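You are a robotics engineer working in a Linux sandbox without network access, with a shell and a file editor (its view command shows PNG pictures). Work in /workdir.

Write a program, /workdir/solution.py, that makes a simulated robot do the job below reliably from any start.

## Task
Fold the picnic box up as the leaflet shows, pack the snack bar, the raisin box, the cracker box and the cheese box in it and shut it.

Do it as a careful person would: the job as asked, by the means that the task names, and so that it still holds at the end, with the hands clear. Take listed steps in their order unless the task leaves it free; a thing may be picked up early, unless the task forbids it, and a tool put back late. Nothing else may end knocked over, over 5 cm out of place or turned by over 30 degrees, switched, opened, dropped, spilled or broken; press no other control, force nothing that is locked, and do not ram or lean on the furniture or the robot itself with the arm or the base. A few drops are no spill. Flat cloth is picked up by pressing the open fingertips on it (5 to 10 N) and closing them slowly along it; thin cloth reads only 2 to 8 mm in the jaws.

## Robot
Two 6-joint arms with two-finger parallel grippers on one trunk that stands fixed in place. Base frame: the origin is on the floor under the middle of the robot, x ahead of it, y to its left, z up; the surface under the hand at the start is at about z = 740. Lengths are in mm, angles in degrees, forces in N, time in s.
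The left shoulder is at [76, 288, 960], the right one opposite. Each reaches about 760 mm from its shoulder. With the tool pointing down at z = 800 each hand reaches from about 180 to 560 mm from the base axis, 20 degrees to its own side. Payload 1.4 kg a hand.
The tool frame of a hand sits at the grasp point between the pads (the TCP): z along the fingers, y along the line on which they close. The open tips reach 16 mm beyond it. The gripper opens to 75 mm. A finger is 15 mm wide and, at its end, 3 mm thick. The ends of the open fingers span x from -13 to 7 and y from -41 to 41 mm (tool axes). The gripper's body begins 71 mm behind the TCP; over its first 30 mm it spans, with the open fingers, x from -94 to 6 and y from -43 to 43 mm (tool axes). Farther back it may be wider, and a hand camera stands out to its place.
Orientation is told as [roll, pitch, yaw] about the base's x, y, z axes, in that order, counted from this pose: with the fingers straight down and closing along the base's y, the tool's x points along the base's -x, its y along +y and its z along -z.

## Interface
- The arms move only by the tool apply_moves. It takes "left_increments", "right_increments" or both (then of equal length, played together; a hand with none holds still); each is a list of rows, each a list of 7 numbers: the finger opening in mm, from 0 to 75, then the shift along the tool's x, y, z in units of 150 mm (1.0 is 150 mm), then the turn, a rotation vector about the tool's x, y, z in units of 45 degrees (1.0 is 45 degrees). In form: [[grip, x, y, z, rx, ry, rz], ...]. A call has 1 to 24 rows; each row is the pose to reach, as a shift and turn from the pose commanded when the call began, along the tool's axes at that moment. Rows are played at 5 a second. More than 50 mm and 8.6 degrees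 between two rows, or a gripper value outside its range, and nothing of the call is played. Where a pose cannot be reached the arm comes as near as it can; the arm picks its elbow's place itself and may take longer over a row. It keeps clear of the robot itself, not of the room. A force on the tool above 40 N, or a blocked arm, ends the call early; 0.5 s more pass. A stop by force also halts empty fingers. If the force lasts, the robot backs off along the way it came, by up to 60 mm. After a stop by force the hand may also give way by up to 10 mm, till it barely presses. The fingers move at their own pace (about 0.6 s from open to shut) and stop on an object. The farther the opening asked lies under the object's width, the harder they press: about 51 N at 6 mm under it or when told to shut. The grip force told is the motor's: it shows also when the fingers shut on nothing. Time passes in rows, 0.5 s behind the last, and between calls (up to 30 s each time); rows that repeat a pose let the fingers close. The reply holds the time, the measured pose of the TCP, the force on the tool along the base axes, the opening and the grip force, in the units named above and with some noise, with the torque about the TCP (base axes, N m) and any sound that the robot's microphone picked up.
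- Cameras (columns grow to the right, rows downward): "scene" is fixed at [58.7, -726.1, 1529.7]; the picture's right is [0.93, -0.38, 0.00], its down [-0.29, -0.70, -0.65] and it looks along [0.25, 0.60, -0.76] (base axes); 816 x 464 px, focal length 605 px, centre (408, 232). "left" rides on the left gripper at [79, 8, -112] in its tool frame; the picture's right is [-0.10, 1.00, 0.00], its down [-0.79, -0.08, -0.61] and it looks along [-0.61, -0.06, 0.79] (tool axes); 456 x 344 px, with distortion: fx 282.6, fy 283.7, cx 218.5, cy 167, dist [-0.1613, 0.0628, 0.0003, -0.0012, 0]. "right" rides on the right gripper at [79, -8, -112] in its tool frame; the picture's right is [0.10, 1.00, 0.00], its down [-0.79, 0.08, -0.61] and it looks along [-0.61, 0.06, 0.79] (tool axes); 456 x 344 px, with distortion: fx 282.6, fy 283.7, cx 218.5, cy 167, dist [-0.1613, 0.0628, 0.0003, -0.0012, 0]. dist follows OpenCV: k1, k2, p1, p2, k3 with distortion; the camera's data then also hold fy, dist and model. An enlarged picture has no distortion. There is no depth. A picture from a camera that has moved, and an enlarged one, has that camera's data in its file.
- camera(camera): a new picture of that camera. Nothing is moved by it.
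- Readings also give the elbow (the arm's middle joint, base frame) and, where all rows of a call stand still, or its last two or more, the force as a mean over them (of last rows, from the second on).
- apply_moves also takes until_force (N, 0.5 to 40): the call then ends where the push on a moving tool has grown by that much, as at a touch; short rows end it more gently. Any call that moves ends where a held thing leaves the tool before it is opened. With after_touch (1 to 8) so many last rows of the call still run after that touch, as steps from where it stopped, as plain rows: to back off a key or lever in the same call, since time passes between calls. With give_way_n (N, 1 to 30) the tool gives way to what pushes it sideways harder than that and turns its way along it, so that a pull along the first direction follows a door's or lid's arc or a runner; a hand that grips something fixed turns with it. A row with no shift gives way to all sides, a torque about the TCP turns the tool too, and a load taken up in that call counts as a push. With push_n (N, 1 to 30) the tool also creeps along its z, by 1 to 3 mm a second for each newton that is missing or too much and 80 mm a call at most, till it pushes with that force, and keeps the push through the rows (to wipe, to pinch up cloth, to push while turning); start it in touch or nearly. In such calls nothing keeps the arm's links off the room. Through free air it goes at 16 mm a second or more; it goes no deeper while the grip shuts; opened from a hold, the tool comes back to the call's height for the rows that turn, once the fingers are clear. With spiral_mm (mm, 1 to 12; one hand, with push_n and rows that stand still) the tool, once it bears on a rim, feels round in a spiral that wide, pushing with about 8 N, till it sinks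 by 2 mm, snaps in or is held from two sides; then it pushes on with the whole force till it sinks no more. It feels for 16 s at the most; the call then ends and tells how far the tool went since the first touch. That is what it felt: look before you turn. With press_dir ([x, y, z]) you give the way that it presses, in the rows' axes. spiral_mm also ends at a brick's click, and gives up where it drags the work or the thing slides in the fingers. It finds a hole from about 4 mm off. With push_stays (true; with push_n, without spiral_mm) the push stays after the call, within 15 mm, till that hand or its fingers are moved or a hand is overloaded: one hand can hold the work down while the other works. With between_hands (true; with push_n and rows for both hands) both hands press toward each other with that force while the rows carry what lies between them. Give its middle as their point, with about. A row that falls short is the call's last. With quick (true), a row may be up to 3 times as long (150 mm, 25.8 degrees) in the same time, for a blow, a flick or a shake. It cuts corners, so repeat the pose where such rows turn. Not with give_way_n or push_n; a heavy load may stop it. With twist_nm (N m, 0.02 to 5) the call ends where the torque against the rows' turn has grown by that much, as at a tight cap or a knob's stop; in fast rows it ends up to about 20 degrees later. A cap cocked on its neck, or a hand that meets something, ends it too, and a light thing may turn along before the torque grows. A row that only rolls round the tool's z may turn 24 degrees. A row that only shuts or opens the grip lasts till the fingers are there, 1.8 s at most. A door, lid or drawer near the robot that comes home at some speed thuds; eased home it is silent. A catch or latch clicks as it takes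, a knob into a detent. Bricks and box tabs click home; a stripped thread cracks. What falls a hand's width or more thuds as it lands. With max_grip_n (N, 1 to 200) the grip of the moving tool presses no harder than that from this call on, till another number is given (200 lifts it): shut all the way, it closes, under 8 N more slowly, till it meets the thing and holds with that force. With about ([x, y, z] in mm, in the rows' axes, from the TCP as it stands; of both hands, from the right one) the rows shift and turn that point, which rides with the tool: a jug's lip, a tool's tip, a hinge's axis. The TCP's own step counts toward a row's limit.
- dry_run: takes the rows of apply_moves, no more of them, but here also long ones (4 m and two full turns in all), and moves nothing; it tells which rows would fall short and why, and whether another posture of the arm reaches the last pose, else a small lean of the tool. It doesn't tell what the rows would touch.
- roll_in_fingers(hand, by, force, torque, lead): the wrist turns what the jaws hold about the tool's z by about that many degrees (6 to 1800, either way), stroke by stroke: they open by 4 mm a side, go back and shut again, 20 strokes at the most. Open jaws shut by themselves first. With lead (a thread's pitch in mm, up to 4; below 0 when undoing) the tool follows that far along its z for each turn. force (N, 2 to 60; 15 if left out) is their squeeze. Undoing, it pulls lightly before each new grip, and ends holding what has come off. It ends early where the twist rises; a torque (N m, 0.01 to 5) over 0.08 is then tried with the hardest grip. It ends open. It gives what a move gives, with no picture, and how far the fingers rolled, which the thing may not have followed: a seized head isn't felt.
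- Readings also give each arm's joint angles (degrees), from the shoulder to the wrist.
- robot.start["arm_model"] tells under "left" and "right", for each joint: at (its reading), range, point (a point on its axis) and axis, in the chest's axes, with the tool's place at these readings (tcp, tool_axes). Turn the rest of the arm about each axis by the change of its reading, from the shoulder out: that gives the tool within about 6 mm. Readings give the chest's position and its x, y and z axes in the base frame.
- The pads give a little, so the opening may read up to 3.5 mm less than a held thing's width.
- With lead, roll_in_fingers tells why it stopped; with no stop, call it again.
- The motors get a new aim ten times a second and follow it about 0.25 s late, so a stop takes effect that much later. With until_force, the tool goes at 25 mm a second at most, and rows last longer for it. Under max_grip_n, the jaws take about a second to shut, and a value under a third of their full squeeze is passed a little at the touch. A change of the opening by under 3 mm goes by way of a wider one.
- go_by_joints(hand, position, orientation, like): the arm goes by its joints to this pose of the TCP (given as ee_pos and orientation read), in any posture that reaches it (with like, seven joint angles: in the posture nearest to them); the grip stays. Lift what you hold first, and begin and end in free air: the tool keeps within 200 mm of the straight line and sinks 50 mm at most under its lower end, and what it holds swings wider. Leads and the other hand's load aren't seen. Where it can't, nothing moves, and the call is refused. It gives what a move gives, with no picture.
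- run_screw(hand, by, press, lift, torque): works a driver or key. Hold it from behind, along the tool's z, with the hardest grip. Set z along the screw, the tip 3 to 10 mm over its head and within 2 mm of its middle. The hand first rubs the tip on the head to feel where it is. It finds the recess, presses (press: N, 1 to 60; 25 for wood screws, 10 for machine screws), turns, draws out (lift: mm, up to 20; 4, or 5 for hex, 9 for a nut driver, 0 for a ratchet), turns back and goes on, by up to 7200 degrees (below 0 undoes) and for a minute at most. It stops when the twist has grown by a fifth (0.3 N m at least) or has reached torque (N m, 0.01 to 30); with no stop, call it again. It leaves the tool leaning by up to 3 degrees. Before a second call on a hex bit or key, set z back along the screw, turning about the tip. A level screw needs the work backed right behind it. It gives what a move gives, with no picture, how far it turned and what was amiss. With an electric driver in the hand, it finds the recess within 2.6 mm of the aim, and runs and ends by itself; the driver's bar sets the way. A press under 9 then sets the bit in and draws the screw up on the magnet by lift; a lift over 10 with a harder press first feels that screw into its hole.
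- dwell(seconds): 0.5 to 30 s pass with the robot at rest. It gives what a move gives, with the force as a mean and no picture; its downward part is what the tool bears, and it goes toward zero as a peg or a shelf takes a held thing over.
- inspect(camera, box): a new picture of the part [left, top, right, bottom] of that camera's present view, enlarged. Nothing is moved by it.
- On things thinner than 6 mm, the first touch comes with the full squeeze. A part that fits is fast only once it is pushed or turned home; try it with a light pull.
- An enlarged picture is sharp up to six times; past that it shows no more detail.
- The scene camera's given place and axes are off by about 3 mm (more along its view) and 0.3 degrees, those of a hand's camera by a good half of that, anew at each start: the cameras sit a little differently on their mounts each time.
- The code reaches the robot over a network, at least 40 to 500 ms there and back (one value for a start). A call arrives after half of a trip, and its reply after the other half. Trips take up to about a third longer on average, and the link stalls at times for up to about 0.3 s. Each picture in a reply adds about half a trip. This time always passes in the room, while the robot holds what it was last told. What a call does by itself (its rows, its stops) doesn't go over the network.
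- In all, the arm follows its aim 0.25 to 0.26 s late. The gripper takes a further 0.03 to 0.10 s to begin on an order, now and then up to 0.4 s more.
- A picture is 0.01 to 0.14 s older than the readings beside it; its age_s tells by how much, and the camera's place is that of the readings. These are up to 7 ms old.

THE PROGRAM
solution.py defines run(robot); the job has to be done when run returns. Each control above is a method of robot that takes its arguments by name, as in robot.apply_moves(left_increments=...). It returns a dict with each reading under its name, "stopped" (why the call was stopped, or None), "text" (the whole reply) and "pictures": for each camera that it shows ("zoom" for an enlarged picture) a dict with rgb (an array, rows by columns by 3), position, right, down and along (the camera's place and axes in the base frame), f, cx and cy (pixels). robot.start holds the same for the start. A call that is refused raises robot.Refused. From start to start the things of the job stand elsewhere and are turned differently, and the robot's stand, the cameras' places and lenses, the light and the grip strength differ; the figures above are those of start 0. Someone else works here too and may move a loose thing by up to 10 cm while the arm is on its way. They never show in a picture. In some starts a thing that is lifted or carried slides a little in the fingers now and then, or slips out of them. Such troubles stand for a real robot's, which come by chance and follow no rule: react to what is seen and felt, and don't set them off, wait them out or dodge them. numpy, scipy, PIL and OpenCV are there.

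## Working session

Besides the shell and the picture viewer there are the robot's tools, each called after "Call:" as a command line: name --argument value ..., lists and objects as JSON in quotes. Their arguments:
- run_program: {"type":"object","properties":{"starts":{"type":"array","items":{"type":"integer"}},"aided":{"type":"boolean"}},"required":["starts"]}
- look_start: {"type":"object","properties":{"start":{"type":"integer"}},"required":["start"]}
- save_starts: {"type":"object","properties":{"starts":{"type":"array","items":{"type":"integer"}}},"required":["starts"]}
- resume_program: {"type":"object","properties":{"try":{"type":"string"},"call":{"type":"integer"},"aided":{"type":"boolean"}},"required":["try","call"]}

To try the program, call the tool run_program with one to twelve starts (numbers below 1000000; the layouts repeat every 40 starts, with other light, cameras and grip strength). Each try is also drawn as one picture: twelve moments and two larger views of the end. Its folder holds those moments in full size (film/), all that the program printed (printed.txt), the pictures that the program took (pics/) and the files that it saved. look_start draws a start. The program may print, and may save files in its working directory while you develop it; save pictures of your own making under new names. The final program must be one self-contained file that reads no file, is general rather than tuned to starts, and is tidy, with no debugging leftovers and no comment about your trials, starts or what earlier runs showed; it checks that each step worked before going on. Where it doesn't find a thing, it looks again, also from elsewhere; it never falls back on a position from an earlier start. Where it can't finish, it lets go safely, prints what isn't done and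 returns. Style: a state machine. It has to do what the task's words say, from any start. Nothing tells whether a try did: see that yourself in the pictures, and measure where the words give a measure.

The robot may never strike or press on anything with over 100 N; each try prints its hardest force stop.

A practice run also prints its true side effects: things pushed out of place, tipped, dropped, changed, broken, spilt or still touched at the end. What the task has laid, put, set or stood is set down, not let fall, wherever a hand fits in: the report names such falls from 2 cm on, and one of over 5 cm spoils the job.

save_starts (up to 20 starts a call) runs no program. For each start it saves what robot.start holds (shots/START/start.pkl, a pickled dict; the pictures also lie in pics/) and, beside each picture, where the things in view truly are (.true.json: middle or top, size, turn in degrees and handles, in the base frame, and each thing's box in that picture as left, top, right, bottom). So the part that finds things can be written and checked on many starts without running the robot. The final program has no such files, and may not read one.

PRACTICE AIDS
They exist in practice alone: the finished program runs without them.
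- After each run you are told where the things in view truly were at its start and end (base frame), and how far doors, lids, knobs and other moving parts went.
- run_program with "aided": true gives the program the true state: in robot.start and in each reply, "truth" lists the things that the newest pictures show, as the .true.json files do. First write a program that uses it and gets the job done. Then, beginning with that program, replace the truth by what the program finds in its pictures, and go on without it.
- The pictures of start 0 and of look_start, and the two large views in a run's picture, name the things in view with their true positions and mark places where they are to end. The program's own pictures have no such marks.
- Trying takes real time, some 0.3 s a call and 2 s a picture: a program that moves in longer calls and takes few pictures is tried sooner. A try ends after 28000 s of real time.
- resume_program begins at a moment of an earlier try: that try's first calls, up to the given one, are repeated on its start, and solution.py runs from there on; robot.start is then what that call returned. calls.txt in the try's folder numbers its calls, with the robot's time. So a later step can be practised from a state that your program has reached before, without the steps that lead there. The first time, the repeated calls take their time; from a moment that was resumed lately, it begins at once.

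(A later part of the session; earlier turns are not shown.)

Call:
run_program --starts '[40,44,46,47,48,50,51,52,54,55,56,58]' --aided true

```text
start 40: the program ran to its end; ended at 218 s after 192 calls; force stops 0; side effects: none; picture: runs/069_start40/film.png
truly, at the start (base frame, mm): picnic box middle [345.0, -52.0, 741.0], turned -88.0 degrees; snack bar middle [372.0, 305.0, 750.0], turned 10.0 degrees; picnic box inside top [349.0, -52.0, 743.0], turned -88.0 degrees; raisin box middle [223.0, 159.0, 768.0], turned -116.0 degrees; cracker box middle [448.0, -316.0, 768.0], turned -113.0 degrees; cheese box middle [322.0, -456.0, 765.0], turned -31.0 degrees; picnic box left front ear middle [245.0, 80.0, 741.0], turned to -0.0 degrees (shut 90.0, open 0.0); picnic box left outer wall middle [341.0, 88.0, 741.0], turned to 0.0 degrees (shut 90.0, open 0.0); picnic box left wall top middle [340.0, 123.0, 741.0], turned to 0.0 degrees (shut 90.0, open 0.0); picnic box left inner wall middle [339.0, 157.0, 741.0], turned to 0.0 degrees (shut 90.0, open 0.0); picnic box front wall middle [248.0, -55.0, 741.0], turned to 0.0 degrees (shut 90.0, open 0.0); picnic box right wall top middle [350.0, -227.0, 741.0], turned to 0.0 degrees (shut 90.0, open 0.0); picnic box right inner wall middle [351.0, -261.0, 741.0], turned to 0.0 degrees (shut 90.0, open 0.0); picnic box right outer wall middle [349.0, -192.0, 741.0], turned to 0.0 degrees (shut 90.0, open 0.0); picnic box right front ear middle [253.0, -189.0, 741.0], turned to -0.0 degrees (shut 90.0, open 0.0); picnic box left back ear middle [438.0, 86.0, 741.0], turned to 0.0 degrees (shut 90.0, open 0.0)
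truly, at the end (base frame, mm): picnic box middle [345.0, -52.0, 741.0], turned -88.0 degrees; snack bar middle [372.0, 305.0, 750.0], turned 10.0 degrees; picnic box inside top [349.0, -52.0, 743.0], turned -88.0 degrees; cracker box middle [448.0, -316.0, 768.0], turned -113.0 degrees; cheese box middle [322.0, -456.0, 765.0], turned -31.0 degrees; picnic box right inner wall middle [351.0, -261.0, 741.0], turned to 0.0 degrees (shut 90.0, open 0.0); picnic box right wall top middle [350.0, -227.0, 741.0], turned to 0.0 degrees (shut 90.0, open 0.0); picnic box right outer wall middle [349.0, -192.0, 741.0], turned to 0.0 degrees (shut 90.0, open 0.0); picnic box right front ear middle [253.0, -189.0, 741.0], turned to -0.0 degrees (shut 90.0, open 0.0); picnic box right back ear middle [446.0, -184.0, 741.0], turned to 0.0 degrees (shut 90.0, open 0.0); picnic box left inner wall middle [339.0, 157.0, 741.0], turned to 0.0 degrees (shut 90.0, open 0.0); picnic box left wall top middle [340.0, 123.0, 741.0], turned to 0.0 degrees (shut 90.0, open 0.0); picnic box right lid wing middle [545.0, -167.0, 741.0], turned to 0.0 degrees (shut 90.0, open 0.0); picnic box left outer wall middle [341.0, 88.0, 741.0], turned to 0.0 degrees (shut 90.0, open 0.0); picnic box left front ear middle [245.0, 80.0, 741.0], turned to -0.0 degrees (shut 90.0, open 0.0); picnic box left back ear middle [438.0, 86.0, 741.0], turned to 0.0 degrees (shut 90.0, open 0.0)
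truly, parts that move: picnic box left front ear turns from 90 (shut) to 0 (open) degrees: -0 at the start, -0 to -0 on the way, -0 at the end; picnic box left outer wall turns from 90 (shut) to 0 (open) degrees: 0 at the start, 0 to 0 on the way, 0 at the end; picnic box left wall top turns from 90 (shut) to 0 (open) degrees: 0 at the start, 0 to 0 on the way, 0 at the end; picnic box left inner wall turns from 90 (shut) to 0 (open) degrees: 0 at the start, 0 to 0 on the way, 0 at the end; picnic box front wall turns from 90 (shut) to 0 (open) degrees: 0 at the start, 0 to 0 on the way, 0 at the end; picnic box right wall top turns from 90 (shut) to 0 (open) degrees: 0 at the start, 0 to 0 on the way, 0 at the end; picnic box right inner wall turns from 90 (shut) to 0 (open) degrees: 0 at the start, 0 to 0 on the way, 0 at the end; picnic box right outer wall turns from 90 (shut) to 0 (open) degrees: 0 at the start, 0 to 0 on the way, 0 at the end
Trying to find the blank: the blank is not seen well enough.
Trying to find the blank: the blank is not seen well enough.
Trying to find the blank: the blank is not seen well enough.
Trying to find the blank: the blank is not seen well enough.
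Trying to find the blank: the blank is not seen well enough.
Trying to find the blank: the blank is not seen well enough.
192 end tip [-14, 508, 144] d [1, -1, 0] a 0 F [-3, -2, -1] H 0 | 345 -52 2

start 44: the program ran to its end; ended at 900 s after 428 calls; force stops 0; side effects: none; picture: runs/069_start44/film.png
truly, at the start (base frame, mm): picnic box middle [355.0, -108.0, 741.0], turned -70.0 degrees; snack bar middle [362.0, 203.0, 750.0], turned -167.0 degrees; picnic box inside top [359.0, -107.0, 743.0], turned -70.0 degrees; raisin box middle [524.0, 173.0, 768.0], turned 163.0 degrees; cracker box middle [618.0, -226.0, 768.0], turned -87.0 degrees; cheese box middle [447.0, -384.0, 765.0], turned -121.0 degrees; picnic box left wall top middle [297.0, 56.0, 741.0], turned to 0.0 degrees (shut 90.0, open 0.0); picnic box left inner wall middle [285.0, 89.0, 741.0], turned to 0.0 degrees (shut 90.0, open 0.0); picnic box right front ear middle [309.0, -268.0, 741.0], turned to -0.0 degrees (shut 90.0, open 0.0); picnic box left outer wall middle [308.0, 23.0, 741.0], turned to 0.0 degrees (shut 90.0, open 0.0); picnic box right outer wall middle [402.0, -240.0, 741.0], turned to 0.0 degrees (shut 90.0, open 0.0); picnic box left front ear middle [219.0, -14.0, 741.0], turned to -0.0 degrees (shut 90.0, open 0.0); picnic box right wall top middle [414.0, -273.0, 741.0], turned to 0.0 degrees (shut 90.0, open 0.0); picnic box front wall middle [263.0, -141.0, 741.0], turned to 0.0 degrees (shut 90.0, open 0.0); picnic box left back ear middle [401.0, 51.0, 741.0], turned to 0.0 degrees (shut 90.0, open 0.0); picnic box right inner wall middle [425.0, -306.0, 741.0], turned to 0.0 degrees (shut 90.0, open 0.0)
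truly, at the end (base frame, mm): picnic box middle [411.0, 15.0, 741.0], turned -84.0 degrees; picnic box left wall top middle [400.0, 120.0, 804.0], turned to 92.1 degrees (shut 90.0, open 0.0); picnic box right wall top middle [421.0, -89.0, 805.0], turned to 88.3 degrees (shut 90.0, open 0.0); picnic box right front ear middle [382.0, -93.0, 774.0], turned to 89.5 degrees (shut 90.0, open 0.0); picnic box left front ear middle [361.0, 116.0, 774.0], turned to 89.5 degrees (shut 90.0, open 0.0); picnic box left outer wall middle [400.0, 123.0, 773.0], turned to 89.6 degrees (shut 90.0, open 0.0); picnic box left lid wing middle [401.0, 112.0, 779.0], turned to 89.7 degrees (shut 90.0, open 0.0); picnic box right outer wall middle [421.0, -93.0, 773.0], turned to 89.6 degrees (shut 90.0, open 0.0); picnic box left inner wall middle [401.0, 116.0, 773.0], turned to 87.2 degrees (shut 90.0, open 0.0); picnic box right lid wing middle [420.0, -81.0, 779.0], turned to 91.4 degrees (shut 90.0, open 0.0); picnic box right inner wall middle [421.0, -86.0, 774.0], turned to 91.0 degrees (shut 90.0, open 0.0); picnic box lid middle [411.0, 15.0, 802.0], turned to 90.9 degrees (shut 90.0, open 0.0); picnic box front wall middle [342.0, 8.0, 773.0], turned to 85.0 degrees (shut 90.0, open 0.0); picnic box tuck flap middle [347.0, 9.0, 772.0], turned to 88.6 degrees (shut 90.0, open 0.0); picnic box back wall middle [476.0, 22.0, 773.0], turned to 91.2 degrees (shut 90.0, open 0.0)
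truly, parts that move: picnic box left wall top turns from 90 (shut) to 0 (open) degrees: 0 at the start, 0 to 98.1 on the way, 92.1 at the end; picnic box left inner wall turns from 90 (shut) to 0 (open) degrees: 0 at the start, 0 to 111 on the way, 87.2 at the end; picnic box right front ear turns from 90 (shut) to 0 (open) degrees: -0 at the start, -22.9 to 153.5 on the way, 89.5 at the end; picnic box left outer wall turns from 90 (shut) to 0 (open) degrees: 0 at the start, -0.3 to 90.4 on the way, 89.6 at the end; picnic box right outer wall turns from 90 (shut) to 0 (open) degrees: 0 at the start, -0.1 to 90.4 on the way, 89.6 at the end; picnic box left front ear turns from 90 (shut) to 0 (open) degrees: -0 at the start, -0 to 152.1 on the way, 89.5 at the end; picnic box right wall top turns from 90 (shut) to 0 (open) degrees: 0 at the start, 0 to 98 on the way, 88.3 at the end; picnic box front wall turns from 90 (shut) to 0 (open) degrees: 0 at the start, 0 to 126.8 on the way, 85 at the end
Trying to fold in the right ears: an ear does not stay in.
Trying to roll over the right side wall: the tabs do not click.
Trying to pack the snacks: the snack bar is not well in the fingers.
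428 end tip [-58, -173, 136] d [-1, -1, -2] a 0 F [0, 0, 0] H 0 | 411 15 6 LT92 RT88 RFE90 LFE90 LO90 LW90 RO90 LI87 RW91 RI91 RBE90 li91

start 46: the program ran to its end; ended at 789 s after 357 calls; force stops 0; side effects: none; picture: runs/069_start46/film.png
truly, at the start (base frame, mm): picnic box middle [429.0, 63.0, 741.0], turned -72.0 degrees; snack bar middle [321.0, 367.0, 750.0], turned 157.0 degrees; picnic box inside top [433.0, 65.0, 743.0], turned -72.0 degrees; raisin box middle [437.0, 416.0, 768.0], turned -89.0 degrees; cracker box middle [524.0, -232.0, 768.0], turned -134.0 degrees; cheese box middle [655.0, -210.0, 765.0], turned -5.0 degrees; picnic box left inner wall middle [365.0, 263.0, 741.0], turned to 0.0 degrees (shut 90.0, open 0.0); picnic box right front ear middle [378.0, -95.0, 741.0], turned to -0.0 degrees (shut 90.0, open 0.0); picnic box left wall top middle [375.0, 230.0, 741.0], turned to 0.0 degrees (shut 90.0, open 0.0); picnic box left outer wall middle [386.0, 197.0, 741.0], turned to 0.0 degrees (shut 90.0, open 0.0); picnic box front wall middle [336.0, 33.0, 741.0], turned to 0.0 degrees (shut 90.0, open 0.0); picnic box left back ear middle [480.0, 222.0, 741.0], turned to 0.0 degrees (shut 90.0, open 0.0); picnic box left front ear middle [296.0, 162.0, 741.0], turned to -0.0 degrees (shut 90.0, open 0.0); picnic box right outer wall middle [472.0, -70.0, 741.0], turned to 0.0 degrees (shut 90.0, open 0.0); picnic box right wall top middle [483.0, -103.0, 741.0], turned to 0.0 degrees (shut 90.0, open 0.0); picnic box right inner wall middle [493.0, -136.0, 741.0], turned to 0.0 degrees (shut 90.0, open 0.0)
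truly, at the end (base frame, mm): picnic box middle [394.0, 13.0, 741.0], turned -85.0 degrees; picnic box left wall top middle [385.0, 118.0, 804.0], turned to 91.5 degrees (shut 90.0, open 0.0); picnic box right wall top middle [403.0, -92.0, 804.0], turned to 92.0 degrees (shut 90.0, open 0.0); picnic box right front ear middle [365.0, -95.0, 773.0], turned to 89.6 degrees (shut 90.0, open 0.0); picnic box left front ear middle [347.0, 115.0, 773.0], turned to 89.6 degrees (shut 90.0, open 0.0); picnic box left outer wall middle [385.0, 121.0, 773.0], turned to 89.6 degrees (shut 90.0, open 0.0); picnic box left lid wing middle [386.0, 110.0, 779.0], turned to 89.7 degrees (shut 90.0, open 0.0); picnic box left inner wall middle [386.0, 114.0, 773.0], turned to 87.8 degrees (shut 90.0, open 0.0); picnic box right outer wall middle [403.0, -95.0, 773.0], turned to 89.6 degrees (shut 90.0, open 0.0); picnic box right lid wing middle [402.0, -83.0, 779.0], turned to 90.5 degrees (shut 90.0, open 0.0); picnic box right inner wall middle [402.0, -88.0, 773.0], turned to 87.4 degrees (shut 90.0, open 0.0); picnic box lid middle [394.0, 13.0, 802.0], turned to 90.9 degrees (shut 90.0, open 0.0); picnic box front wall middle [326.0, 7.0, 773.0], turned to 86.6 degrees (shut 90.0, open 0.0); picnic box tuck flap middle [330.0, 8.0, 772.0], turned to 88.7 degrees (shut 90.0, open 0.0); picnic box back wall middle [460.0, 18.0, 773.0], turned to 91.2 degrees (shut 90.0, open 0.0)
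truly, parts that move: picnic box left inner wall turns from 90 (shut) to 0 (open) degrees: 0 at the start, 0 to 110.2 on the way, 87.8 at the end; picnic box right front ear turns from 90 (shut) to 0 (open) degrees: -0 at the start, -22.6 to 151.9 on the way, 89.6 at the end; picnic box left wall top turns from 90 (shut) to 0 (open) degrees: 0 at the start, 0 to 97.8 on the way, 91.5 at the end; picnic box left outer wall turns from 90 (shut) to 0 (open) degrees: 0 at the start, -0.1 to 90.4 on the way, 89.6 at the end; picnic box front wall turns from 90 (shut) to 0 (open) degrees: 0 at the start, 0 to 127.2 on the way, 86.6 at the end; picnic box left back ear turns from 90 (shut) to 0 (open) degrees: 0 at the start, -39.1 to 139.3 on the way, 89.6 at the end; picnic box left front ear turns from 90 (shut) to 0 (open) degrees: -0 at the start, -0 to 152.3 on the way, 89.6 at the end; picnic box right outer wall turns from 90 (shut) to 0 (open) degrees: 0 at the start, -0.1 to 90.4 on the way, 89.6 at the end
357 end tip [-55, -172, 138] d [-1, 1, 0] a 0 F [2, 1, 0] H 0 | 394 13 5 LT92 RT92 RFE90 LFE90 LO90 LW90 LI88 RO90 RW90 RI87

start 47: the program ran to its end; ended at 743 s after 371 calls; force stops 0; side effects: none; picture: runs/069_start47/film.png
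truly, at the start (base frame, mm): picnic box middle [310.0, -39.0, 741.0], turned -79.0 degrees; snack bar middle [277.0, 290.0, 750.0], turned 3.0 degrees; picnic box inside top [314.0, -38.0, 743.0], turned -79.0 degrees; raisin box middle [478.0, 276.0, 768.0], turned 121.0 degrees; cracker box middle [398.0, -431.0, 768.0], turned 3.0 degrees; cheese box middle [507.0, -228.0, 765.0], turned 76.0 degrees; picnic box right inner wall middle [349.0, -244.0, 741.0], turned to 0.0 degrees (shut 90.0, open 0.0); picnic box right wall top middle [343.0, -211.0, 741.0], turned to 0.0 degrees (shut 90.0, open 0.0); picnic box right outer wall middle [336.0, -176.0, 741.0], turned to 0.0 degrees (shut 90.0, open 0.0); picnic box right back ear middle [430.0, -153.0, 741.0], turned to 0.0 degrees (shut 90.0, open 0.0); picnic box right front ear middle [240.0, -190.0, 741.0], turned to -0.0 degrees (shut 90.0, open 0.0); picnic box left outer wall middle [283.0, 98.0, 741.0], turned to 0.0 degrees (shut 90.0, open 0.0); picnic box left wall top middle [277.0, 133.0, 741.0], turned to 0.0 degrees (shut 90.0, open 0.0); picnic box left front ear middle [189.0, 75.0, 741.0], turned to -0.0 degrees (shut 90.0, open 0.0); picnic box right lid wing middle [525.0, -120.0, 741.0], turned to 0.0 degrees (shut 90.0, open 0.0); picnic box left inner wall middle [270.0, 166.0, 741.0], turned to 0.0 degrees (shut 90.0, open 0.0)
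truly, at the end (base frame, mm): picnic box middle [403.0, 3.0, 741.0], turned -83.0 degrees; picnic box left wall top middle [389.0, 107.0, 804.0], turned to 90.6 degrees (shut 90.0, open 0.0); picnic box right wall top middle [416.0, -102.0, 805.0], turned to 86.5 degrees (shut 90.0, open 0.0); picnic box right front ear middle [377.0, -106.0, 774.0], turned to 89.6 degrees (shut 90.0, open 0.0); picnic box left outer wall middle [389.0, 111.0, 773.0], turned to 89.6 degrees (shut 90.0, open 0.0); picnic box left front ear middle [351.0, 102.0, 774.0], turned to 89.6 degrees (shut 90.0, open 0.0); picnic box left lid wing middle [390.0, 99.0, 779.0], turned to 89.8 degrees (shut 90.0, open 0.0); picnic box right outer wall middle [416.0, -105.0, 773.0], turned to 89.6 degrees (shut 90.0, open 0.0); picnic box right lid wing middle [414.0, -94.0, 779.0], turned to 89.1 degrees (shut 90.0, open 0.0); picnic box left inner wall middle [390.0, 103.0, 773.0], turned to 88.8 degrees (shut 90.0, open 0.0); picnic box right inner wall middle [415.0, -98.0, 774.0], turned to 92.8 degrees (shut 90.0, open 0.0); picnic box lid middle [403.0, 3.0, 802.0], turned to 90.9 degrees (shut 90.0, open 0.0); picnic box front wall middle [334.0, -6.0, 773.0], turned to 85.8 degrees (shut 90.0, open 0.0); picnic box tuck flap middle [339.0, -5.0, 772.0], turned to 88.7 degrees (shut 90.0, open 0.0); picnic box back wall middle [468.0, 11.0, 773.0], turned to 91.2 degrees (shut 90.0, open 0.0); leaflet middle [781.0, -161.0, 873.0], turned -97.0 degrees
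truly, parts that move: picnic box right inner wall turns from 90 (shut) to 0 (open) degrees: 0 at the start, -0.3 to 110.4 on the way, 92.8 at the end; picnic box right wall top turns from 90 (shut) to 0 (open) degrees: 0 at the start, 0 to 98 on the way, 86.5 at the end; picnic box right outer wall turns from 90 (shut) to 0 (open) degrees: 0 at the start, -0.1 to 90.4 on the way, 89.6 at the end; picnic box right back ear turns from 90 (shut) to 0 (open) degrees: 0 at the start, -40.4 to 136 on the way, 89.6 at the end; picnic box right front ear turns from 90 (shut) to 0 (open) degrees: -0 at the start, -22.5 to 151 on the way, 89.6 at the end; picnic box left outer wall turns from 90 (shut) to 0 (open) degrees: 0 at the start, -0.1 to 90.4 on the way, 89.6 at the end; picnic box left wall top turns from 90 (shut) to 0 (open) degrees: 0 at the start, 0 to 98 on the way, 90.6 at the end; picnic box left front ear turns from 90 (shut) to 0 (open) degrees: -0 at the start, -0 to 153 on the way, 89.6 at the end
Trying to fold in the right ears: an ear does not stay in.
371 end tip [-59, -169, 138] d [2, 0, 0] a 0 F [0, 0, 0] H 1 | 403 3 7 LT91 RT86 RFE90 LO90 LFE90 LW90 RO90 RW89 LI89 RI93

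start 48: the program ran to its end; ended at 740 s after 351 calls; force stops 0; side effects: none; picture: runs/069_start48/film.png
truly, at the start (base frame, mm): picnic box middle [326.0, 52.0, 741.0], turned -72.0 degrees; snack bar middle [343.0, 343.0, 750.0], turned -170.0 degrees; picnic box inside top [330.0, 54.0, 743.0], turned -72.0 degrees; raisin box middle [466.0, 348.0, 768.0], turned -145.0 degrees; cracker box middle [376.0, -285.0, 768.0], turned 130.0 degrees; cheese box middle [499.0, -131.0, 765.0], turned 22.0 degrees; picnic box right front ear middle [277.0, -106.0, 741.0], turned to -0.0 degrees (shut 90.0, open 0.0); picnic box left back ear middle [375.0, 211.0, 741.0], turned to 0.0 degrees (shut 90.0, open 0.0); picnic box right outer wall middle [370.0, -80.0, 741.0], turned to 0.0 degrees (shut 90.0, open 0.0); picnic box left wall top middle [271.0, 218.0, 741.0], turned to 0.0 degrees (shut 90.0, open 0.0); picnic box right wall top middle [381.0, -114.0, 741.0], turned to 0.0 degrees (shut 90.0, open 0.0); picnic box left outer wall middle [282.0, 185.0, 741.0], turned to 0.0 degrees (shut 90.0, open 0.0); picnic box left inner wall middle [260.0, 251.0, 741.0], turned to 0.0 degrees (shut 90.0, open 0.0); picnic box right inner wall middle [392.0, -146.0, 741.0], turned to 0.0 degrees (shut 90.0, open 0.0); picnic box left lid wing middle [474.0, 228.0, 741.0], turned to 0.0 degrees (shut 90.0, open 0.0); picnic box front wall middle [233.0, 22.0, 741.0], turned to 0.0 degrees (shut 90.0, open 0.0)
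truly, at the end (base frame, mm): picnic box middle [399.0, 6.0, 741.0], turned -85.0 degrees; picnic box left wall top middle [389.0, 110.0, 804.0], turned to 93.7 degrees (shut 90.0, open 0.0); picnic box right wall top middle [409.0, -99.0, 804.0], turned to 93.0 degrees (shut 90.0, open 0.0); picnic box right front ear middle [371.0, -103.0, 773.0], turned to 89.6 degrees (shut 90.0, open 0.0); picnic box left outer wall middle [389.0, 114.0, 773.0], turned to 89.6 degrees (shut 90.0, open 0.0); picnic box left front ear middle [351.0, 107.0, 773.0], turned to 89.6 degrees (shut 90.0, open 0.0); picnic box left lid wing middle [390.0, 102.0, 779.0], turned to 90.1 degrees (shut 90.0, open 0.0); picnic box right outer wall middle [409.0, -102.0, 773.0], turned to 89.6 degrees (shut 90.0, open 0.0); picnic box left inner wall middle [390.0, 107.0, 773.0], turned to 85.7 degrees (shut 90.0, open 0.0); picnic box right lid wing middle [408.0, -91.0, 779.0], turned to 89.4 degrees (shut 90.0, open 0.0); picnic box right inner wall middle [408.0, -95.0, 773.0], turned to 86.3 degrees (shut 90.0, open 0.0); picnic box lid middle [399.0, 6.0, 802.0], turned to 90.9 degrees (shut 90.0, open 0.0); picnic box front wall middle [331.0, -1.0, 773.0], turned to 87.0 degrees (shut 90.0, open 0.0); picnic box tuck flap middle [335.0, 0.0, 772.0], turned to 88.7 degrees (shut 90.0, open 0.0); picnic box back wall middle [465.0, 12.0, 773.0], turned to 91.2 degrees (shut 90.0, open 0.0)
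truly, parts that move: picnic box right front ear turns from 90 (shut) to 0 (open) degrees: -0 at the start, -22.6 to 155.6 on the way, 89.6 at the end; picnic box left back ear turns from 90 (shut) to 0 (open) degrees: 0 at the start, -39.1 to 143.3 on the way, 89.6 at the end; picnic box right outer wall turns from 90 (shut) to 0 (open) degrees: 0 at the start, -0.1 to 90.4 on the way, 89.6 at the end; picnic box left wall top turns from 90 (shut) to 0 (open) degrees: 0 at the start, 0 to 98.2 on the way, 93.7 at the end; picnic box right wall top turns from 90 (shut) to 0 (open) degrees: 0 at the start, 0 to 98.3 on the way, 93 at the end; picnic box left outer wall turns from 90 (shut) to 0 (open) degrees: 0 at the start, -0.1 to 90.4 on the way, 89.6 at the end; picnic box left inner wall turns from 90 (shut) to 0 (open) degrees: 0 at the start, 0 to 108.1 on the way, 85.7 at the end; picnic box right inner wall turns from 90 (shut) to 0 (open) degrees: 0 at the start, -0.2 to 109.8 on the way, 86.3 at the end
351 end tip [-55, -171, 137] d [0, 1, -1] a 0 F [0, 0, -1] H 1 | 399 6 5 LT94 RT93 RFE90 LO90 LFE90 LW90 RO90 LI86 RW89 RI86

start 50: the program ran to its end; ended at 762 s after 343 calls; force stops 0; side effects: none; picture: runs/069_start50/film.png
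truly, at the start (base frame, mm): picnic box middle [413.0, -29.0, 741.0], turned -107.0 degrees; snack bar middle [564.0, 259.0, 750.0], turned -160.0 degrees; picnic box inside top [417.0, -30.0, 743.0], turned -107.0 degrees; raisin box middle [319.0, 204.0, 768.0], turned 21.0 degrees; cracker box middle [587.0, -311.0, 768.0], turned 84.0 degrees; cheese box middle [390.0, -388.0, 765.0], turned -84.0 degrees; picnic box left front ear middle [359.0, 128.0, 741.0], turned to -0.0 degrees (shut 90.0, open 0.0); picnic box front wall middle [319.0, -1.0, 741.0], turned to 0.0 degrees (shut 90.0, open 0.0); picnic box left outer wall middle [453.0, 105.0, 741.0], turned to 0.0 degrees (shut 90.0, open 0.0); picnic box left wall top middle [463.0, 138.0, 741.0], turned to 0.0 degrees (shut 90.0, open 0.0); picnic box left inner wall middle [473.0, 171.0, 741.0], turned to 0.0 degrees (shut 90.0, open 0.0); picnic box right front ear middle [281.0, -130.0, 741.0], turned to -0.0 degrees (shut 90.0, open 0.0); picnic box left back ear middle [544.0, 72.0, 741.0], turned to 0.0 degrees (shut 90.0, open 0.0); picnic box back wall middle [507.0, -57.0, 741.0], turned to -0.0 degrees (shut 90.0, open 0.0); picnic box right outer wall middle [373.0, -163.0, 741.0], turned to 0.0 degrees (shut 90.0, open 0.0); picnic box right wall top middle [363.0, -197.0, 741.0], turned to 0.0 degrees (shut 90.0, open 0.0)
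truly, at the end (base frame, mm): picnic box middle [421.0, 4.0, 741.0], turned -91.0 degrees; snack bar middle [380.0, 463.0, 750.0], turned -135.0 degrees; picnic box inside top [425.0, 4.0, 743.0], turned -91.0 degrees; raisin box middle [496.0, 465.0, 768.0], turned -14.0 degrees; cracker box middle [383.0, -459.0, 768.0], turned -18.0 degrees; cheese box middle [497.0, -458.0, 765.0], turned -15.0 degrees; picnic box left inner wall middle [424.0, 206.0, 770.0], turned to -0.6 degrees (shut 90.0, open 0.0); picnic box left wall top middle [423.0, 178.0, 750.0], turned to 30.1 degrees (shut 90.0, open 0.0); picnic box left outer wall middle [423.0, 144.0, 745.0], turned to 5.9 degrees (shut 90.0, open 0.0); picnic box right wall top middle [420.0, -101.0, 804.0], turned to 93.1 degrees (shut 90.0, open 0.0); picnic box left front ear middle [385.0, 110.0, 773.0], turned to 88.3 degrees (shut 90.0, open 0.0); picnic box right lid wing middle [497.0, -118.0, 871.0], turned to 1.1 degrees (shut 90.0, open 0.0); picnic box right outer wall middle [420.0, -105.0, 773.0], turned to 89.5 degrees (shut 90.0, open 0.0); picnic box left lid wing middle [500.0, 124.0, 871.0], turned to 0.6 degrees (shut 90.0, open 0.0); picnic box right inner wall middle [420.0, -97.0, 773.0], turned to 86.2 degrees (shut 90.0, open 0.0); picnic box left back ear middle [463.0, 117.0, 774.0], turned to 72.8 degrees (shut 90.0, open 0.0)
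truly, parts that move: picnic box left front ear turns from 90 (shut) to 0 (open) degrees: -0 at the start, -22.3 to 154.7 on the way, 88.3 at the end; picnic box front wall turns from 90 (shut) to 0 (open) degrees: 0 at the start, 0 to 126.6 on the way, 87.7 at the end; picnic box left outer wall turns from 90 (shut) to 0 (open) degrees: 0 at the start, -0.1 to 10.4 on the way, 5.9 at the end; picnic box left wall top turns from 90 (shut) to 0 (open) degrees: 0 at the start, 0 to 30.1 on the way, 30.1 at the end; picnic box left inner wall turns from 90 (shut) to 0 (open) degrees: 0 at the start, -0.8 to 8 on the way, -0.6 at the end; picnic box right front ear turns from 90 (shut) to 0 (open) degrees: -0 at the start, -0 to 150.2 on the way, 89.6 at the end; picnic box left back ear turns from 90 (shut) to 0 (open) degrees: 0 at the start, -41.4 to 128.1 on the way, 72.8 at the end; picnic box back wall turns from 90 (shut) to 0 (open) degrees: -0 at the start, -0 to 151.3 on the way, 85.2 at the end
Trying to roll over the left side wall: it does not come off the table.
Trying to roll over the left side wall: it does not come off the table.
Trying to roll over the left side wall: it does not come off the table.
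Trying to roll over the left side wall: it does not come off the table.
Trying to roll over the left side wall: it does not come off the table.
Trying to roll over the left side wall: it does not come off the table.
343 end tip [-118, 458, 146] d [3, -1, 2] a 0 F [-2, 0, 0] H -2 | 421 4 -1 LT30 LO6 RT93 LFE88 RO90 RI86 LBE73

start 51: the program ran to its end; ended at 792 s after 356 calls; force stops 0; side effects: none; picture: runs/069_start51/film.png
truly, at the start (base frame, mm): picnic box middle [291.0, 38.0, 741.0], turned -88.0 degrees; snack bar middle [433.0, 392.0, 750.0], turned 48.0 degrees; picnic box inside top [295.0, 38.0, 743.0], turned -88.0 degrees; raisin box middle [462.0, 288.0, 768.0], turned -169.0 degrees; cracker box middle [368.0, -317.0, 768.0], turned 1.0 degrees; cheese box middle [343.0, -256.0, 765.0], turned -12.0 degrees; picnic box right outer wall middle [297.0, -102.0, 741.0], turned to 0.0 degrees (shut 90.0, open 0.0); picnic box right front ear middle [200.0, -101.0, 741.0], turned to -0.0 degrees (shut 90.0, open 0.0); picnic box right wall top middle [299.0, -137.0, 741.0], turned to 0.0 degrees (shut 90.0, open 0.0); picnic box right inner wall middle [300.0, -171.0, 741.0], turned to 0.0 degrees (shut 90.0, open 0.0); picnic box front wall middle [193.0, 34.0, 741.0], turned to 0.0 degrees (shut 90.0, open 0.0); picnic box right back ear middle [394.0, -93.0, 741.0], turned to 0.0 degrees (shut 90.0, open 0.0); picnic box back wall middle [389.0, 42.0, 741.0], turned to -0.0 degrees (shut 90.0, open 0.0); picnic box right lid wing middle [492.0, -74.0, 741.0], turned to 0.0 degrees (shut 90.0, open 0.0); picnic box left inner wall middle [282.0, 247.0, 741.0], turned to 0.0 degrees (shut 90.0, open 0.0); picnic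 box left front ear middle [189.0, 169.0, 741.0], turned to -0.0 degrees (shut 90.0, open 0.0)
truly, at the end (base frame, mm): picnic box left wall top middle [379.0, 128.0, 804.0], turned to 93.1 degrees (shut 90.0, open 0.0); picnic box right wall top middle [403.0, -81.0, 804.0], turned to 92.6 degrees (shut 90.0, open 0.0); picnic box right front ear middle [365.0, -85.0, 773.0], turned to 89.6 degrees (shut 90.0, open 0.0); picnic box left outer wall middle [379.0, 131.0, 773.0], turned to 89.6 degrees (shut 90.0, open 0.0); picnic box left front ear middle [341.0, 124.0, 773.0], turned to 89.6 degrees (shut 90.0, open 0.0); picnic box right outer wall middle [404.0, -84.0, 773.0], turned to 89.6 degrees (shut 90.0, open 0.0); picnic box left lid wing middle [382.0, 120.0, 779.0], turned to 89.4 degrees (shut 90.0, open 0.0); picnic box right lid wing middle [404.0, -71.0, 779.0], turned to 92.9 degrees (shut 90.0, open 0.0); picnic box left inner wall middle [380.0, 124.0, 773.0], turned to 86.2 degrees (shut 90.0, open 0.0); picnic box right inner wall middle [403.0, -77.0, 773.0], turned to 86.8 degrees (shut 90.0, open 0.0); picnic box lid middle [394.0, 24.0, 802.0], turned to 92.7 degrees (shut 90.0, open 0.0); picnic box front wall middle [324.0, 16.0, 773.0], turned to 87.0 degrees (shut 90.0, open 0.0); picnic box tuck flap middle [329.0, 16.0, 772.0], turned to 86.6 degrees (shut 90.0, open 0.0); picnic box back wall middle [458.0, 31.0, 773.0], turned to 89.3 degrees (shut 90.0, open 0.0)
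truly, parts that move: picnic box right outer wall turns from 90 (shut) to 0 (open) degrees: 0 at the start, -0.1 to 90.4 on the way, 89.6 at the end; picnic box right front ear turns from 90 (shut) to 0 (open) degrees: -0 at the start, -22.7 to 152.1 on the way, 89.6 at the end; picnic box right wall top turns from 90 (shut) to 0 (open) degrees: 0 at the start, 0 to 98.2 on the way, 92.6 at the end; picnic box right inner wall turns from 90 (shut) to 0 (open) degrees: 0 at the start, -0.1 to 110.5 on the way, 86.8 at the end; picnic box front wall turns from 90 (shut) to 0 (open) degrees: 0 at the start, 0 to 126.2 on the way, 87 at the end; picnic box right back ear turns from 90 (shut) to 0 (open) degrees: 0 at the start, -41.1 to 130 on the way, 89.6 at the end; picnic box back wall turns from 90 (shut) to 0 (open) degrees: -0 at the start, -0 to 151.2 on the way, 89.3 at the end; picnic box right lid wing turns from 90 (shut) to 0 (open) degrees: 0 at the start, 0 to 162.2 on the way, 92.9 at the end
356 end tip [-58, -167, 138] d [-2, 1, 0] a 0 F [0, 0, 0] H 2 | 391 24 7 LT93 RT93 RFE90 LO90 LFE90 RO90 LW89 RW93 LI86 RI87 LBE90 RBE90

start 52: the program ran to its end; ended at 729 s after 369 calls; force stops 0; side effects: none; picture: runs/069_start52/film.png
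truly, at the start (base frame, mm): picnic box middle [373.0, -22.0, 741.0], turned -106.0 degrees; snack bar middle [693.0, 282.0, 750.0], turned -16.0 degrees; picnic box inside top [377.0, -23.0, 743.0], turned -106.0 degrees; raisin box middle [569.0, 170.0, 768.0], turned -129.0 degrees; cracker box middle [538.0, -414.0, 768.0], turned 100.0 degrees; cheese box middle [645.0, -305.0, 765.0], turned 3.0 degrees; picnic box right wall top middle [324.0, -189.0, 741.0], turned to 0.0 degrees (shut 90.0, open 0.0); picnic box right outer wall middle [334.0, -156.0, 741.0], turned to 0.0 degrees (shut 90.0, open 0.0); picnic box right inner wall middle [315.0, -222.0, 741.0], turned to 0.0 degrees (shut 90.0, open 0.0); picnic box right back ear middle [428.0, -178.0, 741.0], turned to 0.0 degrees (shut 90.0, open 0.0); picnic box back wall middle [467.0, -49.0, 741.0], turned to -0.0 degrees (shut 90.0, open 0.0); picnic box right lid wing middle [528.0, -192.0, 741.0], turned to 0.0 degrees (shut 90.0, open 0.0); picnic box front wall middle [279.0, 6.0, 741.0], turned to 0.0 degrees (shut 90.0, open 0.0); picnic box lid middle [560.0, -76.0, 741.0], turned to -0.0 degrees (shut 90.0, open 0.0); picnic box left outer wall middle [413.0, 113.0, 741.0], turned to 0.0 degrees (shut 90.0, open 0.0); picnic box left back ear middle [504.0, 81.0, 741.0], turned to 0.0 degrees (shut 90.0, open 0.0)
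truly, at the end (base frame, mm): picnic box middle [402.0, -2.0, 741.0], turned -93.0 degrees; picnic box right wall top middle [396.0, -107.0, 805.0], turned to 84.9 degrees (shut 90.0, open 0.0); picnic box left wall top middle [408.0, 103.0, 804.0], turned to 92.0 degrees (shut 90.0, open 0.0); picnic box left front ear middle [369.0, 105.0, 774.0], turned to 89.5 degrees (shut 90.0, open 0.0); picnic box right front ear middle [356.0, -105.0, 774.0], turned to 89.5 degrees (shut 90.0, open 0.0); picnic box right outer wall middle [395.0, -111.0, 773.0], turned to 89.6 degrees (shut 90.0, open 0.0); picnic box right lid wing middle [396.0, -99.0, 779.0], turned to 89.6 degrees (shut 90.0, open 0.0); picnic box left outer wall middle [408.0, 106.0, 773.0], turned to 89.6 degrees (shut 90.0, open 0.0); picnic box right inner wall middle [396.0, -104.0, 774.0], turned to 94.4 degrees (shut 90.0, open 0.0); picnic box left lid wing middle [407.0, 94.0, 779.0], turned to 90.5 degrees (shut 90.0, open 0.0); picnic box left inner wall middle [408.0, 99.0, 773.0], turned to 87.3 degrees (shut 90.0, open 0.0); picnic box lid middle [402.0, -2.0, 802.0], turned to 90.9 degrees (shut 90.0, open 0.0); picnic box front wall middle [333.0, 2.0, 773.0], turned to 85.0 degrees (shut 90.0, open 0.0); picnic box tuck flap middle [338.0, 1.0, 772.0], turned to 88.6 degrees (shut 90.0, open 0.0); picnic box back wall middle [468.0, -6.0, 773.0], turned to 91.2 degrees (shut 90.0, open 0.0)
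truly, parts that move: picnic box right wall top turns from 90 (shut) to 0 (open) degrees: 0 at the start, 0 to 98.1 on the way, 84.9 at the end; picnic box right outer wall turns from 90 (shut) to 0 (open) degrees: 0 at the start, -0.3 to 90.4 on the way, 89.6 at the end; picnic box right inner wall turns from 90 (shut) to 0 (open) degrees: 0 at the start, 0 to 109.1 on the way, 94.4 at the end; picnic box right back ear turns from 90 (shut) to 0 (open) degrees: 0 at the start, -39.2 to 143.2 on the way, 89.6 at the end; picnic box back wall turns from 90 (shut) to 0 (open) degrees: -0 at the start, -0 to 151.3 on the way, 91.2 at the end; picnic box right lid wing turns from 90 (shut) to 0 (open) degrees: 0 at the start, -0.1 to 159 on the way, 89.6 at the end; picnic box front wall turns from 90 (shut) to 0 (open) degrees: 0 at the start, 0 to 126.1 on the way, 85 at the end; picnic box lid turns from 90 (shut) to 0 (open) degrees: -0 at the start, -1 to 90.9 on the way, 90.9 at the end
Trying to fold in the left ears: an ear does not stay in.
369 end tip [-33, -178, 139] d [-2, 1, 1] a 0 F [2, 0, 0] H 0 | 402 -2 -3 RT85 LT92 LFE90 RFE90 RO90 RW90 LO90 RI94 LW90 LI87

start 54: the program ran to its end; ended at 722 s after 339 calls; force stops 5, the hardest at 40 N; side effects: none; picture: runs/069_start54/film.png
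truly, at the start (base frame, mm): picnic box middle [439.0, 131.0, 741.0], turned -55.0 degrees; snack bar middle [356.0, 459.0, 750.0], turned -15.0 degrees; picnic box inside top [442.0, 133.0, 743.0], turned -55.0 degrees; raisin box middle [415.0, 383.0, 768.0], turned -30.0 degrees; cracker box middle [458.0, -306.0, 768.0], turned 121.0 degrees; cheese box middle [543.0, -258.0, 765.0], turned -148.0 degrees; picnic box left wall top middle [338.0, 274.0, 741.0], turned to 0.0 degrees (shut 90.0, open 0.0); picnic box left outer wall middle [358.0, 245.0, 741.0], turned to 0.0 degrees (shut 90.0, open 0.0); picnic box left front ear middle [282.0, 186.0, 741.0], turned to -0.0 degrees (shut 90.0, open 0.0); picnic box left inner wall middle [319.0, 302.0, 741.0], turned to 0.0 degrees (shut 90.0, open 0.0); picnic box left back ear middle [441.0, 297.0, 741.0], turned to 0.0 degrees (shut 90.0, open 0.0); picnic box front wall middle [359.0, 75.0, 741.0], turned to 0.0 degrees (shut 90.0, open 0.0); picnic box back wall middle [519.0, 187.0, 741.0], turned to -0.0 degrees (shut 90.0, open 0.0); picnic box left lid wing middle [530.0, 342.0, 741.0], turned to 0.0 degrees (shut 90.0, open 0.0); picnic box lid middle [598.0, 242.0, 741.0], turned to -0.0 degrees (shut 90.0, open 0.0); picnic box right front ear middle [437.0, -35.0, 741.0], turned to -0.0 degrees (shut 90.0, open 0.0)
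truly, at the end (base frame, mm): picnic box middle [414.0, -3.0, 741.0], turned -84.0 degrees; snack bar middle [356.0, 459.0, 750.0], turned -15.0 degrees; picnic box inside top [418.0, -3.0, 743.0], turned -84.0 degrees; raisin box middle [497.0, 461.0, 768.0], turned 15.0 degrees; cracker box middle [504.0, -453.0, 768.0], turned 165.0 degrees; cheese box middle [385.0, -453.0, 765.0], turned 165.0 degrees; picnic box left inner wall middle [392.0, 205.0, 742.0], turned to 0.2 degrees (shut 90.0, open 0.0); picnic box left wall top middle [396.0, 171.0, 742.0], turned to 0.5 degrees (shut 90.0, open 0.0); picnic box right wall top middle [429.0, -150.0, 794.0], turned to 33.0 degrees (shut 90.0, open 0.0); picnic box right inner wall middle [426.0, -123.0, 810.0], turned to 71.0 degrees (shut 90.0, open 0.0); picnic box left outer wall middle [399.0, 136.0, 742.0], turned to 0.1 degrees (shut 90.0, open 0.0); picnic box right outer wall middle [427.0, -131.0, 766.0], turned to 51.3 degrees (shut 90.0, open 0.0); picnic box right front ear middle [374.0, -114.0, 781.0], turned to 87.0 degrees (shut 90.0, open 0.0); picnic box left lid wing middle [471.0, 124.0, 871.0], turned to -0.3 degrees (shut 90.0, open 0.0); picnic box right lid wing middle [495.0, -116.0, 871.0], turned to 1.4 degrees (shut 90.0, open 0.0); picnic box left front ear middle [352.0, 97.0, 781.0], turned to 88.2 degrees (shut 90.0, open 0.0)
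truly, parts that move: picnic box left wall top turns from 90 (shut) to 0 (open) degrees: 0 at the start, 0 to 1.1 on the way, 0.5 at the end; picnic box left outer wall turns from 90 (shut) to 0 (open) degrees: 0 at the start, -0.2 to 2.3 on the way, 0.1 at the end; picnic box left front ear turns from 90 (shut) to 0 (open) degrees: -0 at the start, -0 to 155.3 on the way, 88.2 at the end; picnic box left inner wall turns from 90 (shut) to 0 (open) degrees: 0 at the start, 0 to 0.4 on the way, 0.2 at the end; picnic box left back ear turns from 90 (shut) to 0 (open) degrees: 0 at the start, -38.4 to 142.8 on the way, 80.5 at the end; picnic box front wall turns from 90 (shut) to 0 (open) degrees: 0 at the start, 0 to 127.8 on the way, 66.2 at the end; picnic box back wall turns from 90 (shut) to 0 (open) degrees: -0 at the start, -0 to 151.1 on the way, 88 at the end; picnic box left lid wing turns from 90 (shut) to 0 (open) degrees: 0 at the start, -0.4 to 0 on the way, -0.3 at the end
Trying to fold in the right ears: an ear does not stay in.
Trying to fold in the right ears: an ear does not stay in.
Trying to roll over the right side wall: a move was cut short, stopped in row 1 (right hand): the force on the tool passed its limit at 40 N (the readings are from after the stop); the commanded pose is now the measured one.
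Trying to roll over the right side wall: a move was cut short, stopped in row 8 (right hand): the force on the tool passed its limit at 40 N (the readings are from after the stop); the commanded pose is now the measured one.
Trying to roll over the right side wall: the tabs do not click.
Trying to roll over the right side wall: the tabs do not click.
Trying to roll over the right side wall: the tabs do not click.
Trying to roll over the right side wall: a move was cut short, stopped in row 4 (right hand): the force on the tool passed its limit at 40 N (the readings are from after the stop); the commanded pose is now the measured one.
339 end tip [-141, -439, 146] d [4, 2, 2] a 0 F [3, -1, -1] H 0 | 414 -3 6 RT33 RI71 RO51 RFE87 LFE88

start 55: the program ran to its end; ended at 745 s after 339 calls; force stops 0; side effects: none; picture: runs/069_start55/film.png
truly, at the start (base frame, mm): picnic box middle [344.0, -35.0, 741.0], turned -94.0 degrees; snack bar middle [590.0, 255.0, 750.0], turned -34.0 degrees; picnic box inside top [348.0, -36.0, 743.0], turned -94.0 degrees; raisin box middle [476.0, 378.0, 768.0], turned 111.0 degrees; cracker box middle [516.0, -281.0, 768.0], turned 100.0 degrees; cheese box middle [235.0, -326.0, 765.0], turned -81.0 degrees; picnic box right outer wall middle [333.0, -175.0, 741.0], turned to 0.0 degrees (shut 90.0, open 0.0); picnic box right front ear middle [237.0, -162.0, 741.0], turned to -0.0 degrees (shut 90.0, open 0.0); picnic box right wall top middle [331.0, -210.0, 741.0], turned to 0.0 degrees (shut 90.0, open 0.0); picnic box right inner wall middle [328.0, -244.0, 741.0], turned to 0.0 degrees (shut 90.0, open 0.0); picnic box right back ear middle [430.0, -177.0, 741.0], turned to 0.0 degrees (shut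 90.0, open 0.0); picnic box front wall middle [246.0, -28.0, 741.0], turned to 0.0 degrees (shut 90.0, open 0.0); picnic box back wall middle [442.0, -43.0, 741.0], turned to -0.0 degrees (shut 90.0, open 0.0); picnic box right lid wing middle [530.0, -170.0, 741.0], turned to 0.0 degrees (shut 90.0, open 0.0); picnic box lid middle [538.0, -50.0, 741.0], turned to -0.0 degrees (shut 90.0, open 0.0); picnic box left front ear middle [257.0, 106.0, 741.0], turned to -0.0 degrees (shut 90.0, open 0.0)
truly, at the end (base frame, mm): picnic box middle [394.0, 12.0, 741.0], turned -91.0 degrees; snack bar middle [390.0, 465.0, 750.0], turned 45.0 degrees; picnic box inside top [398.0, 12.0, 743.0], turned -91.0 degrees; raisin box middle [501.0, 460.0, 768.0], turned -165.0 degrees; cracker box middle [383.0, -459.0, 768.0], turned 165.0 degrees; cheese box middle [498.0, -456.0, 765.0], turned -15.0 degrees; picnic box left inner wall middle [398.0, 214.0, 770.0], turned to -0.6 degrees (shut 90.0, open 0.0); picnic box left wall top middle [397.0, 186.0, 750.0], turned to 29.1 degrees (shut 90.0, open 0.0); picnic box left outer wall middle [397.0, 152.0, 745.0], turned to 6.0 degrees (shut 90.0, open 0.0); picnic box left front ear middle [359.0, 119.0, 773.0], turned to 87.2 degrees (shut 90.0, open 0.0); picnic box left lid wing middle [474.0, 131.0, 871.0], turned to 0.4 degrees (shut 90.0, open 0.0); picnic box left back ear middle [437.0, 125.0, 774.0], turned to 72.6 degrees (shut 90.0, open 0.0); picnic box right lid wing middle [469.0, -110.0, 871.0], turned to 1.2 degrees (shut 90.0, open 0.0); picnic box right wall top middle [392.0, -93.0, 804.0], turned to 92.3 degrees (shut 90.0, open 0.0); picnic box right outer wall middle [392.0, -97.0, 773.0], turned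 to 89.5 degrees (shut 90.0, open 0.0); picnic box right inner wall middle [392.0, -90.0, 773.0], turned to 87.1 degrees (shut 90.0, open 0.0)
truly, parts that move: picnic box right outer wall turns from 90 (shut) to 0 (open) degrees: 0 at the start, -0.2 to 90.3 on the way, 89.5 at the end; picnic box right front ear turns from 90 (shut) to 0 (open) degrees: -0 at the start, -0 to 151.8 on the way, 89.6 at the end; picnic box right wall top turns from 90 (shut) to 0 (open) degrees: 0 at the start, 0 to 94.2 on the way, 92.3 at the end; picnic box right inner wall turns from 90 (shut) to 0 (open) degrees: 0 at the start, 0 to 110.1 on the way, 87.1 at the end; picnic box right back ear turns from 90 (shut) to 0 (open) degrees: 0 at the start, -39.3 to 143.6 on the way, 89.5 at the end; picnic box front wall turns from 90 (shut) to 0 (open) degrees: 0 at the start, 0 to 125.9 on the way, 88.3 at the end; picnic box back wall turns from 90 (shut) to 0 (open) degrees: -0 at the start, -0 to 151.4 on the way, 85 at the end; picnic box right lid wing turns from 90 (shut) to 0 (open) degrees: 0 at the start, -0.7 to 9.4 on the way, 1.2 at the end
Trying to roll over the left side wall: it does not come off the table.
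Trying to roll over the left side wall: it does not come off the table.
Trying to roll over the left side wall: it does not come off the table.
Trying to roll over the left side wall: it does not come off the table.
Trying to roll over the left side wall: it does not come off the table.
Trying to roll over the left side wall: it does not come off the table.
339 end tip [-93, 445, 145] d [-2, -2, 1] a 0 F [-2, -1, 0] H -1 | 394 12 -1 LT29 LO6 LFE87 LBE73 RT92 RO90 RI87

start 56: the program ran to its end; ended at 793 s after 425 calls; force stops 0; side effects: none; picture: runs/069_start56/film.png
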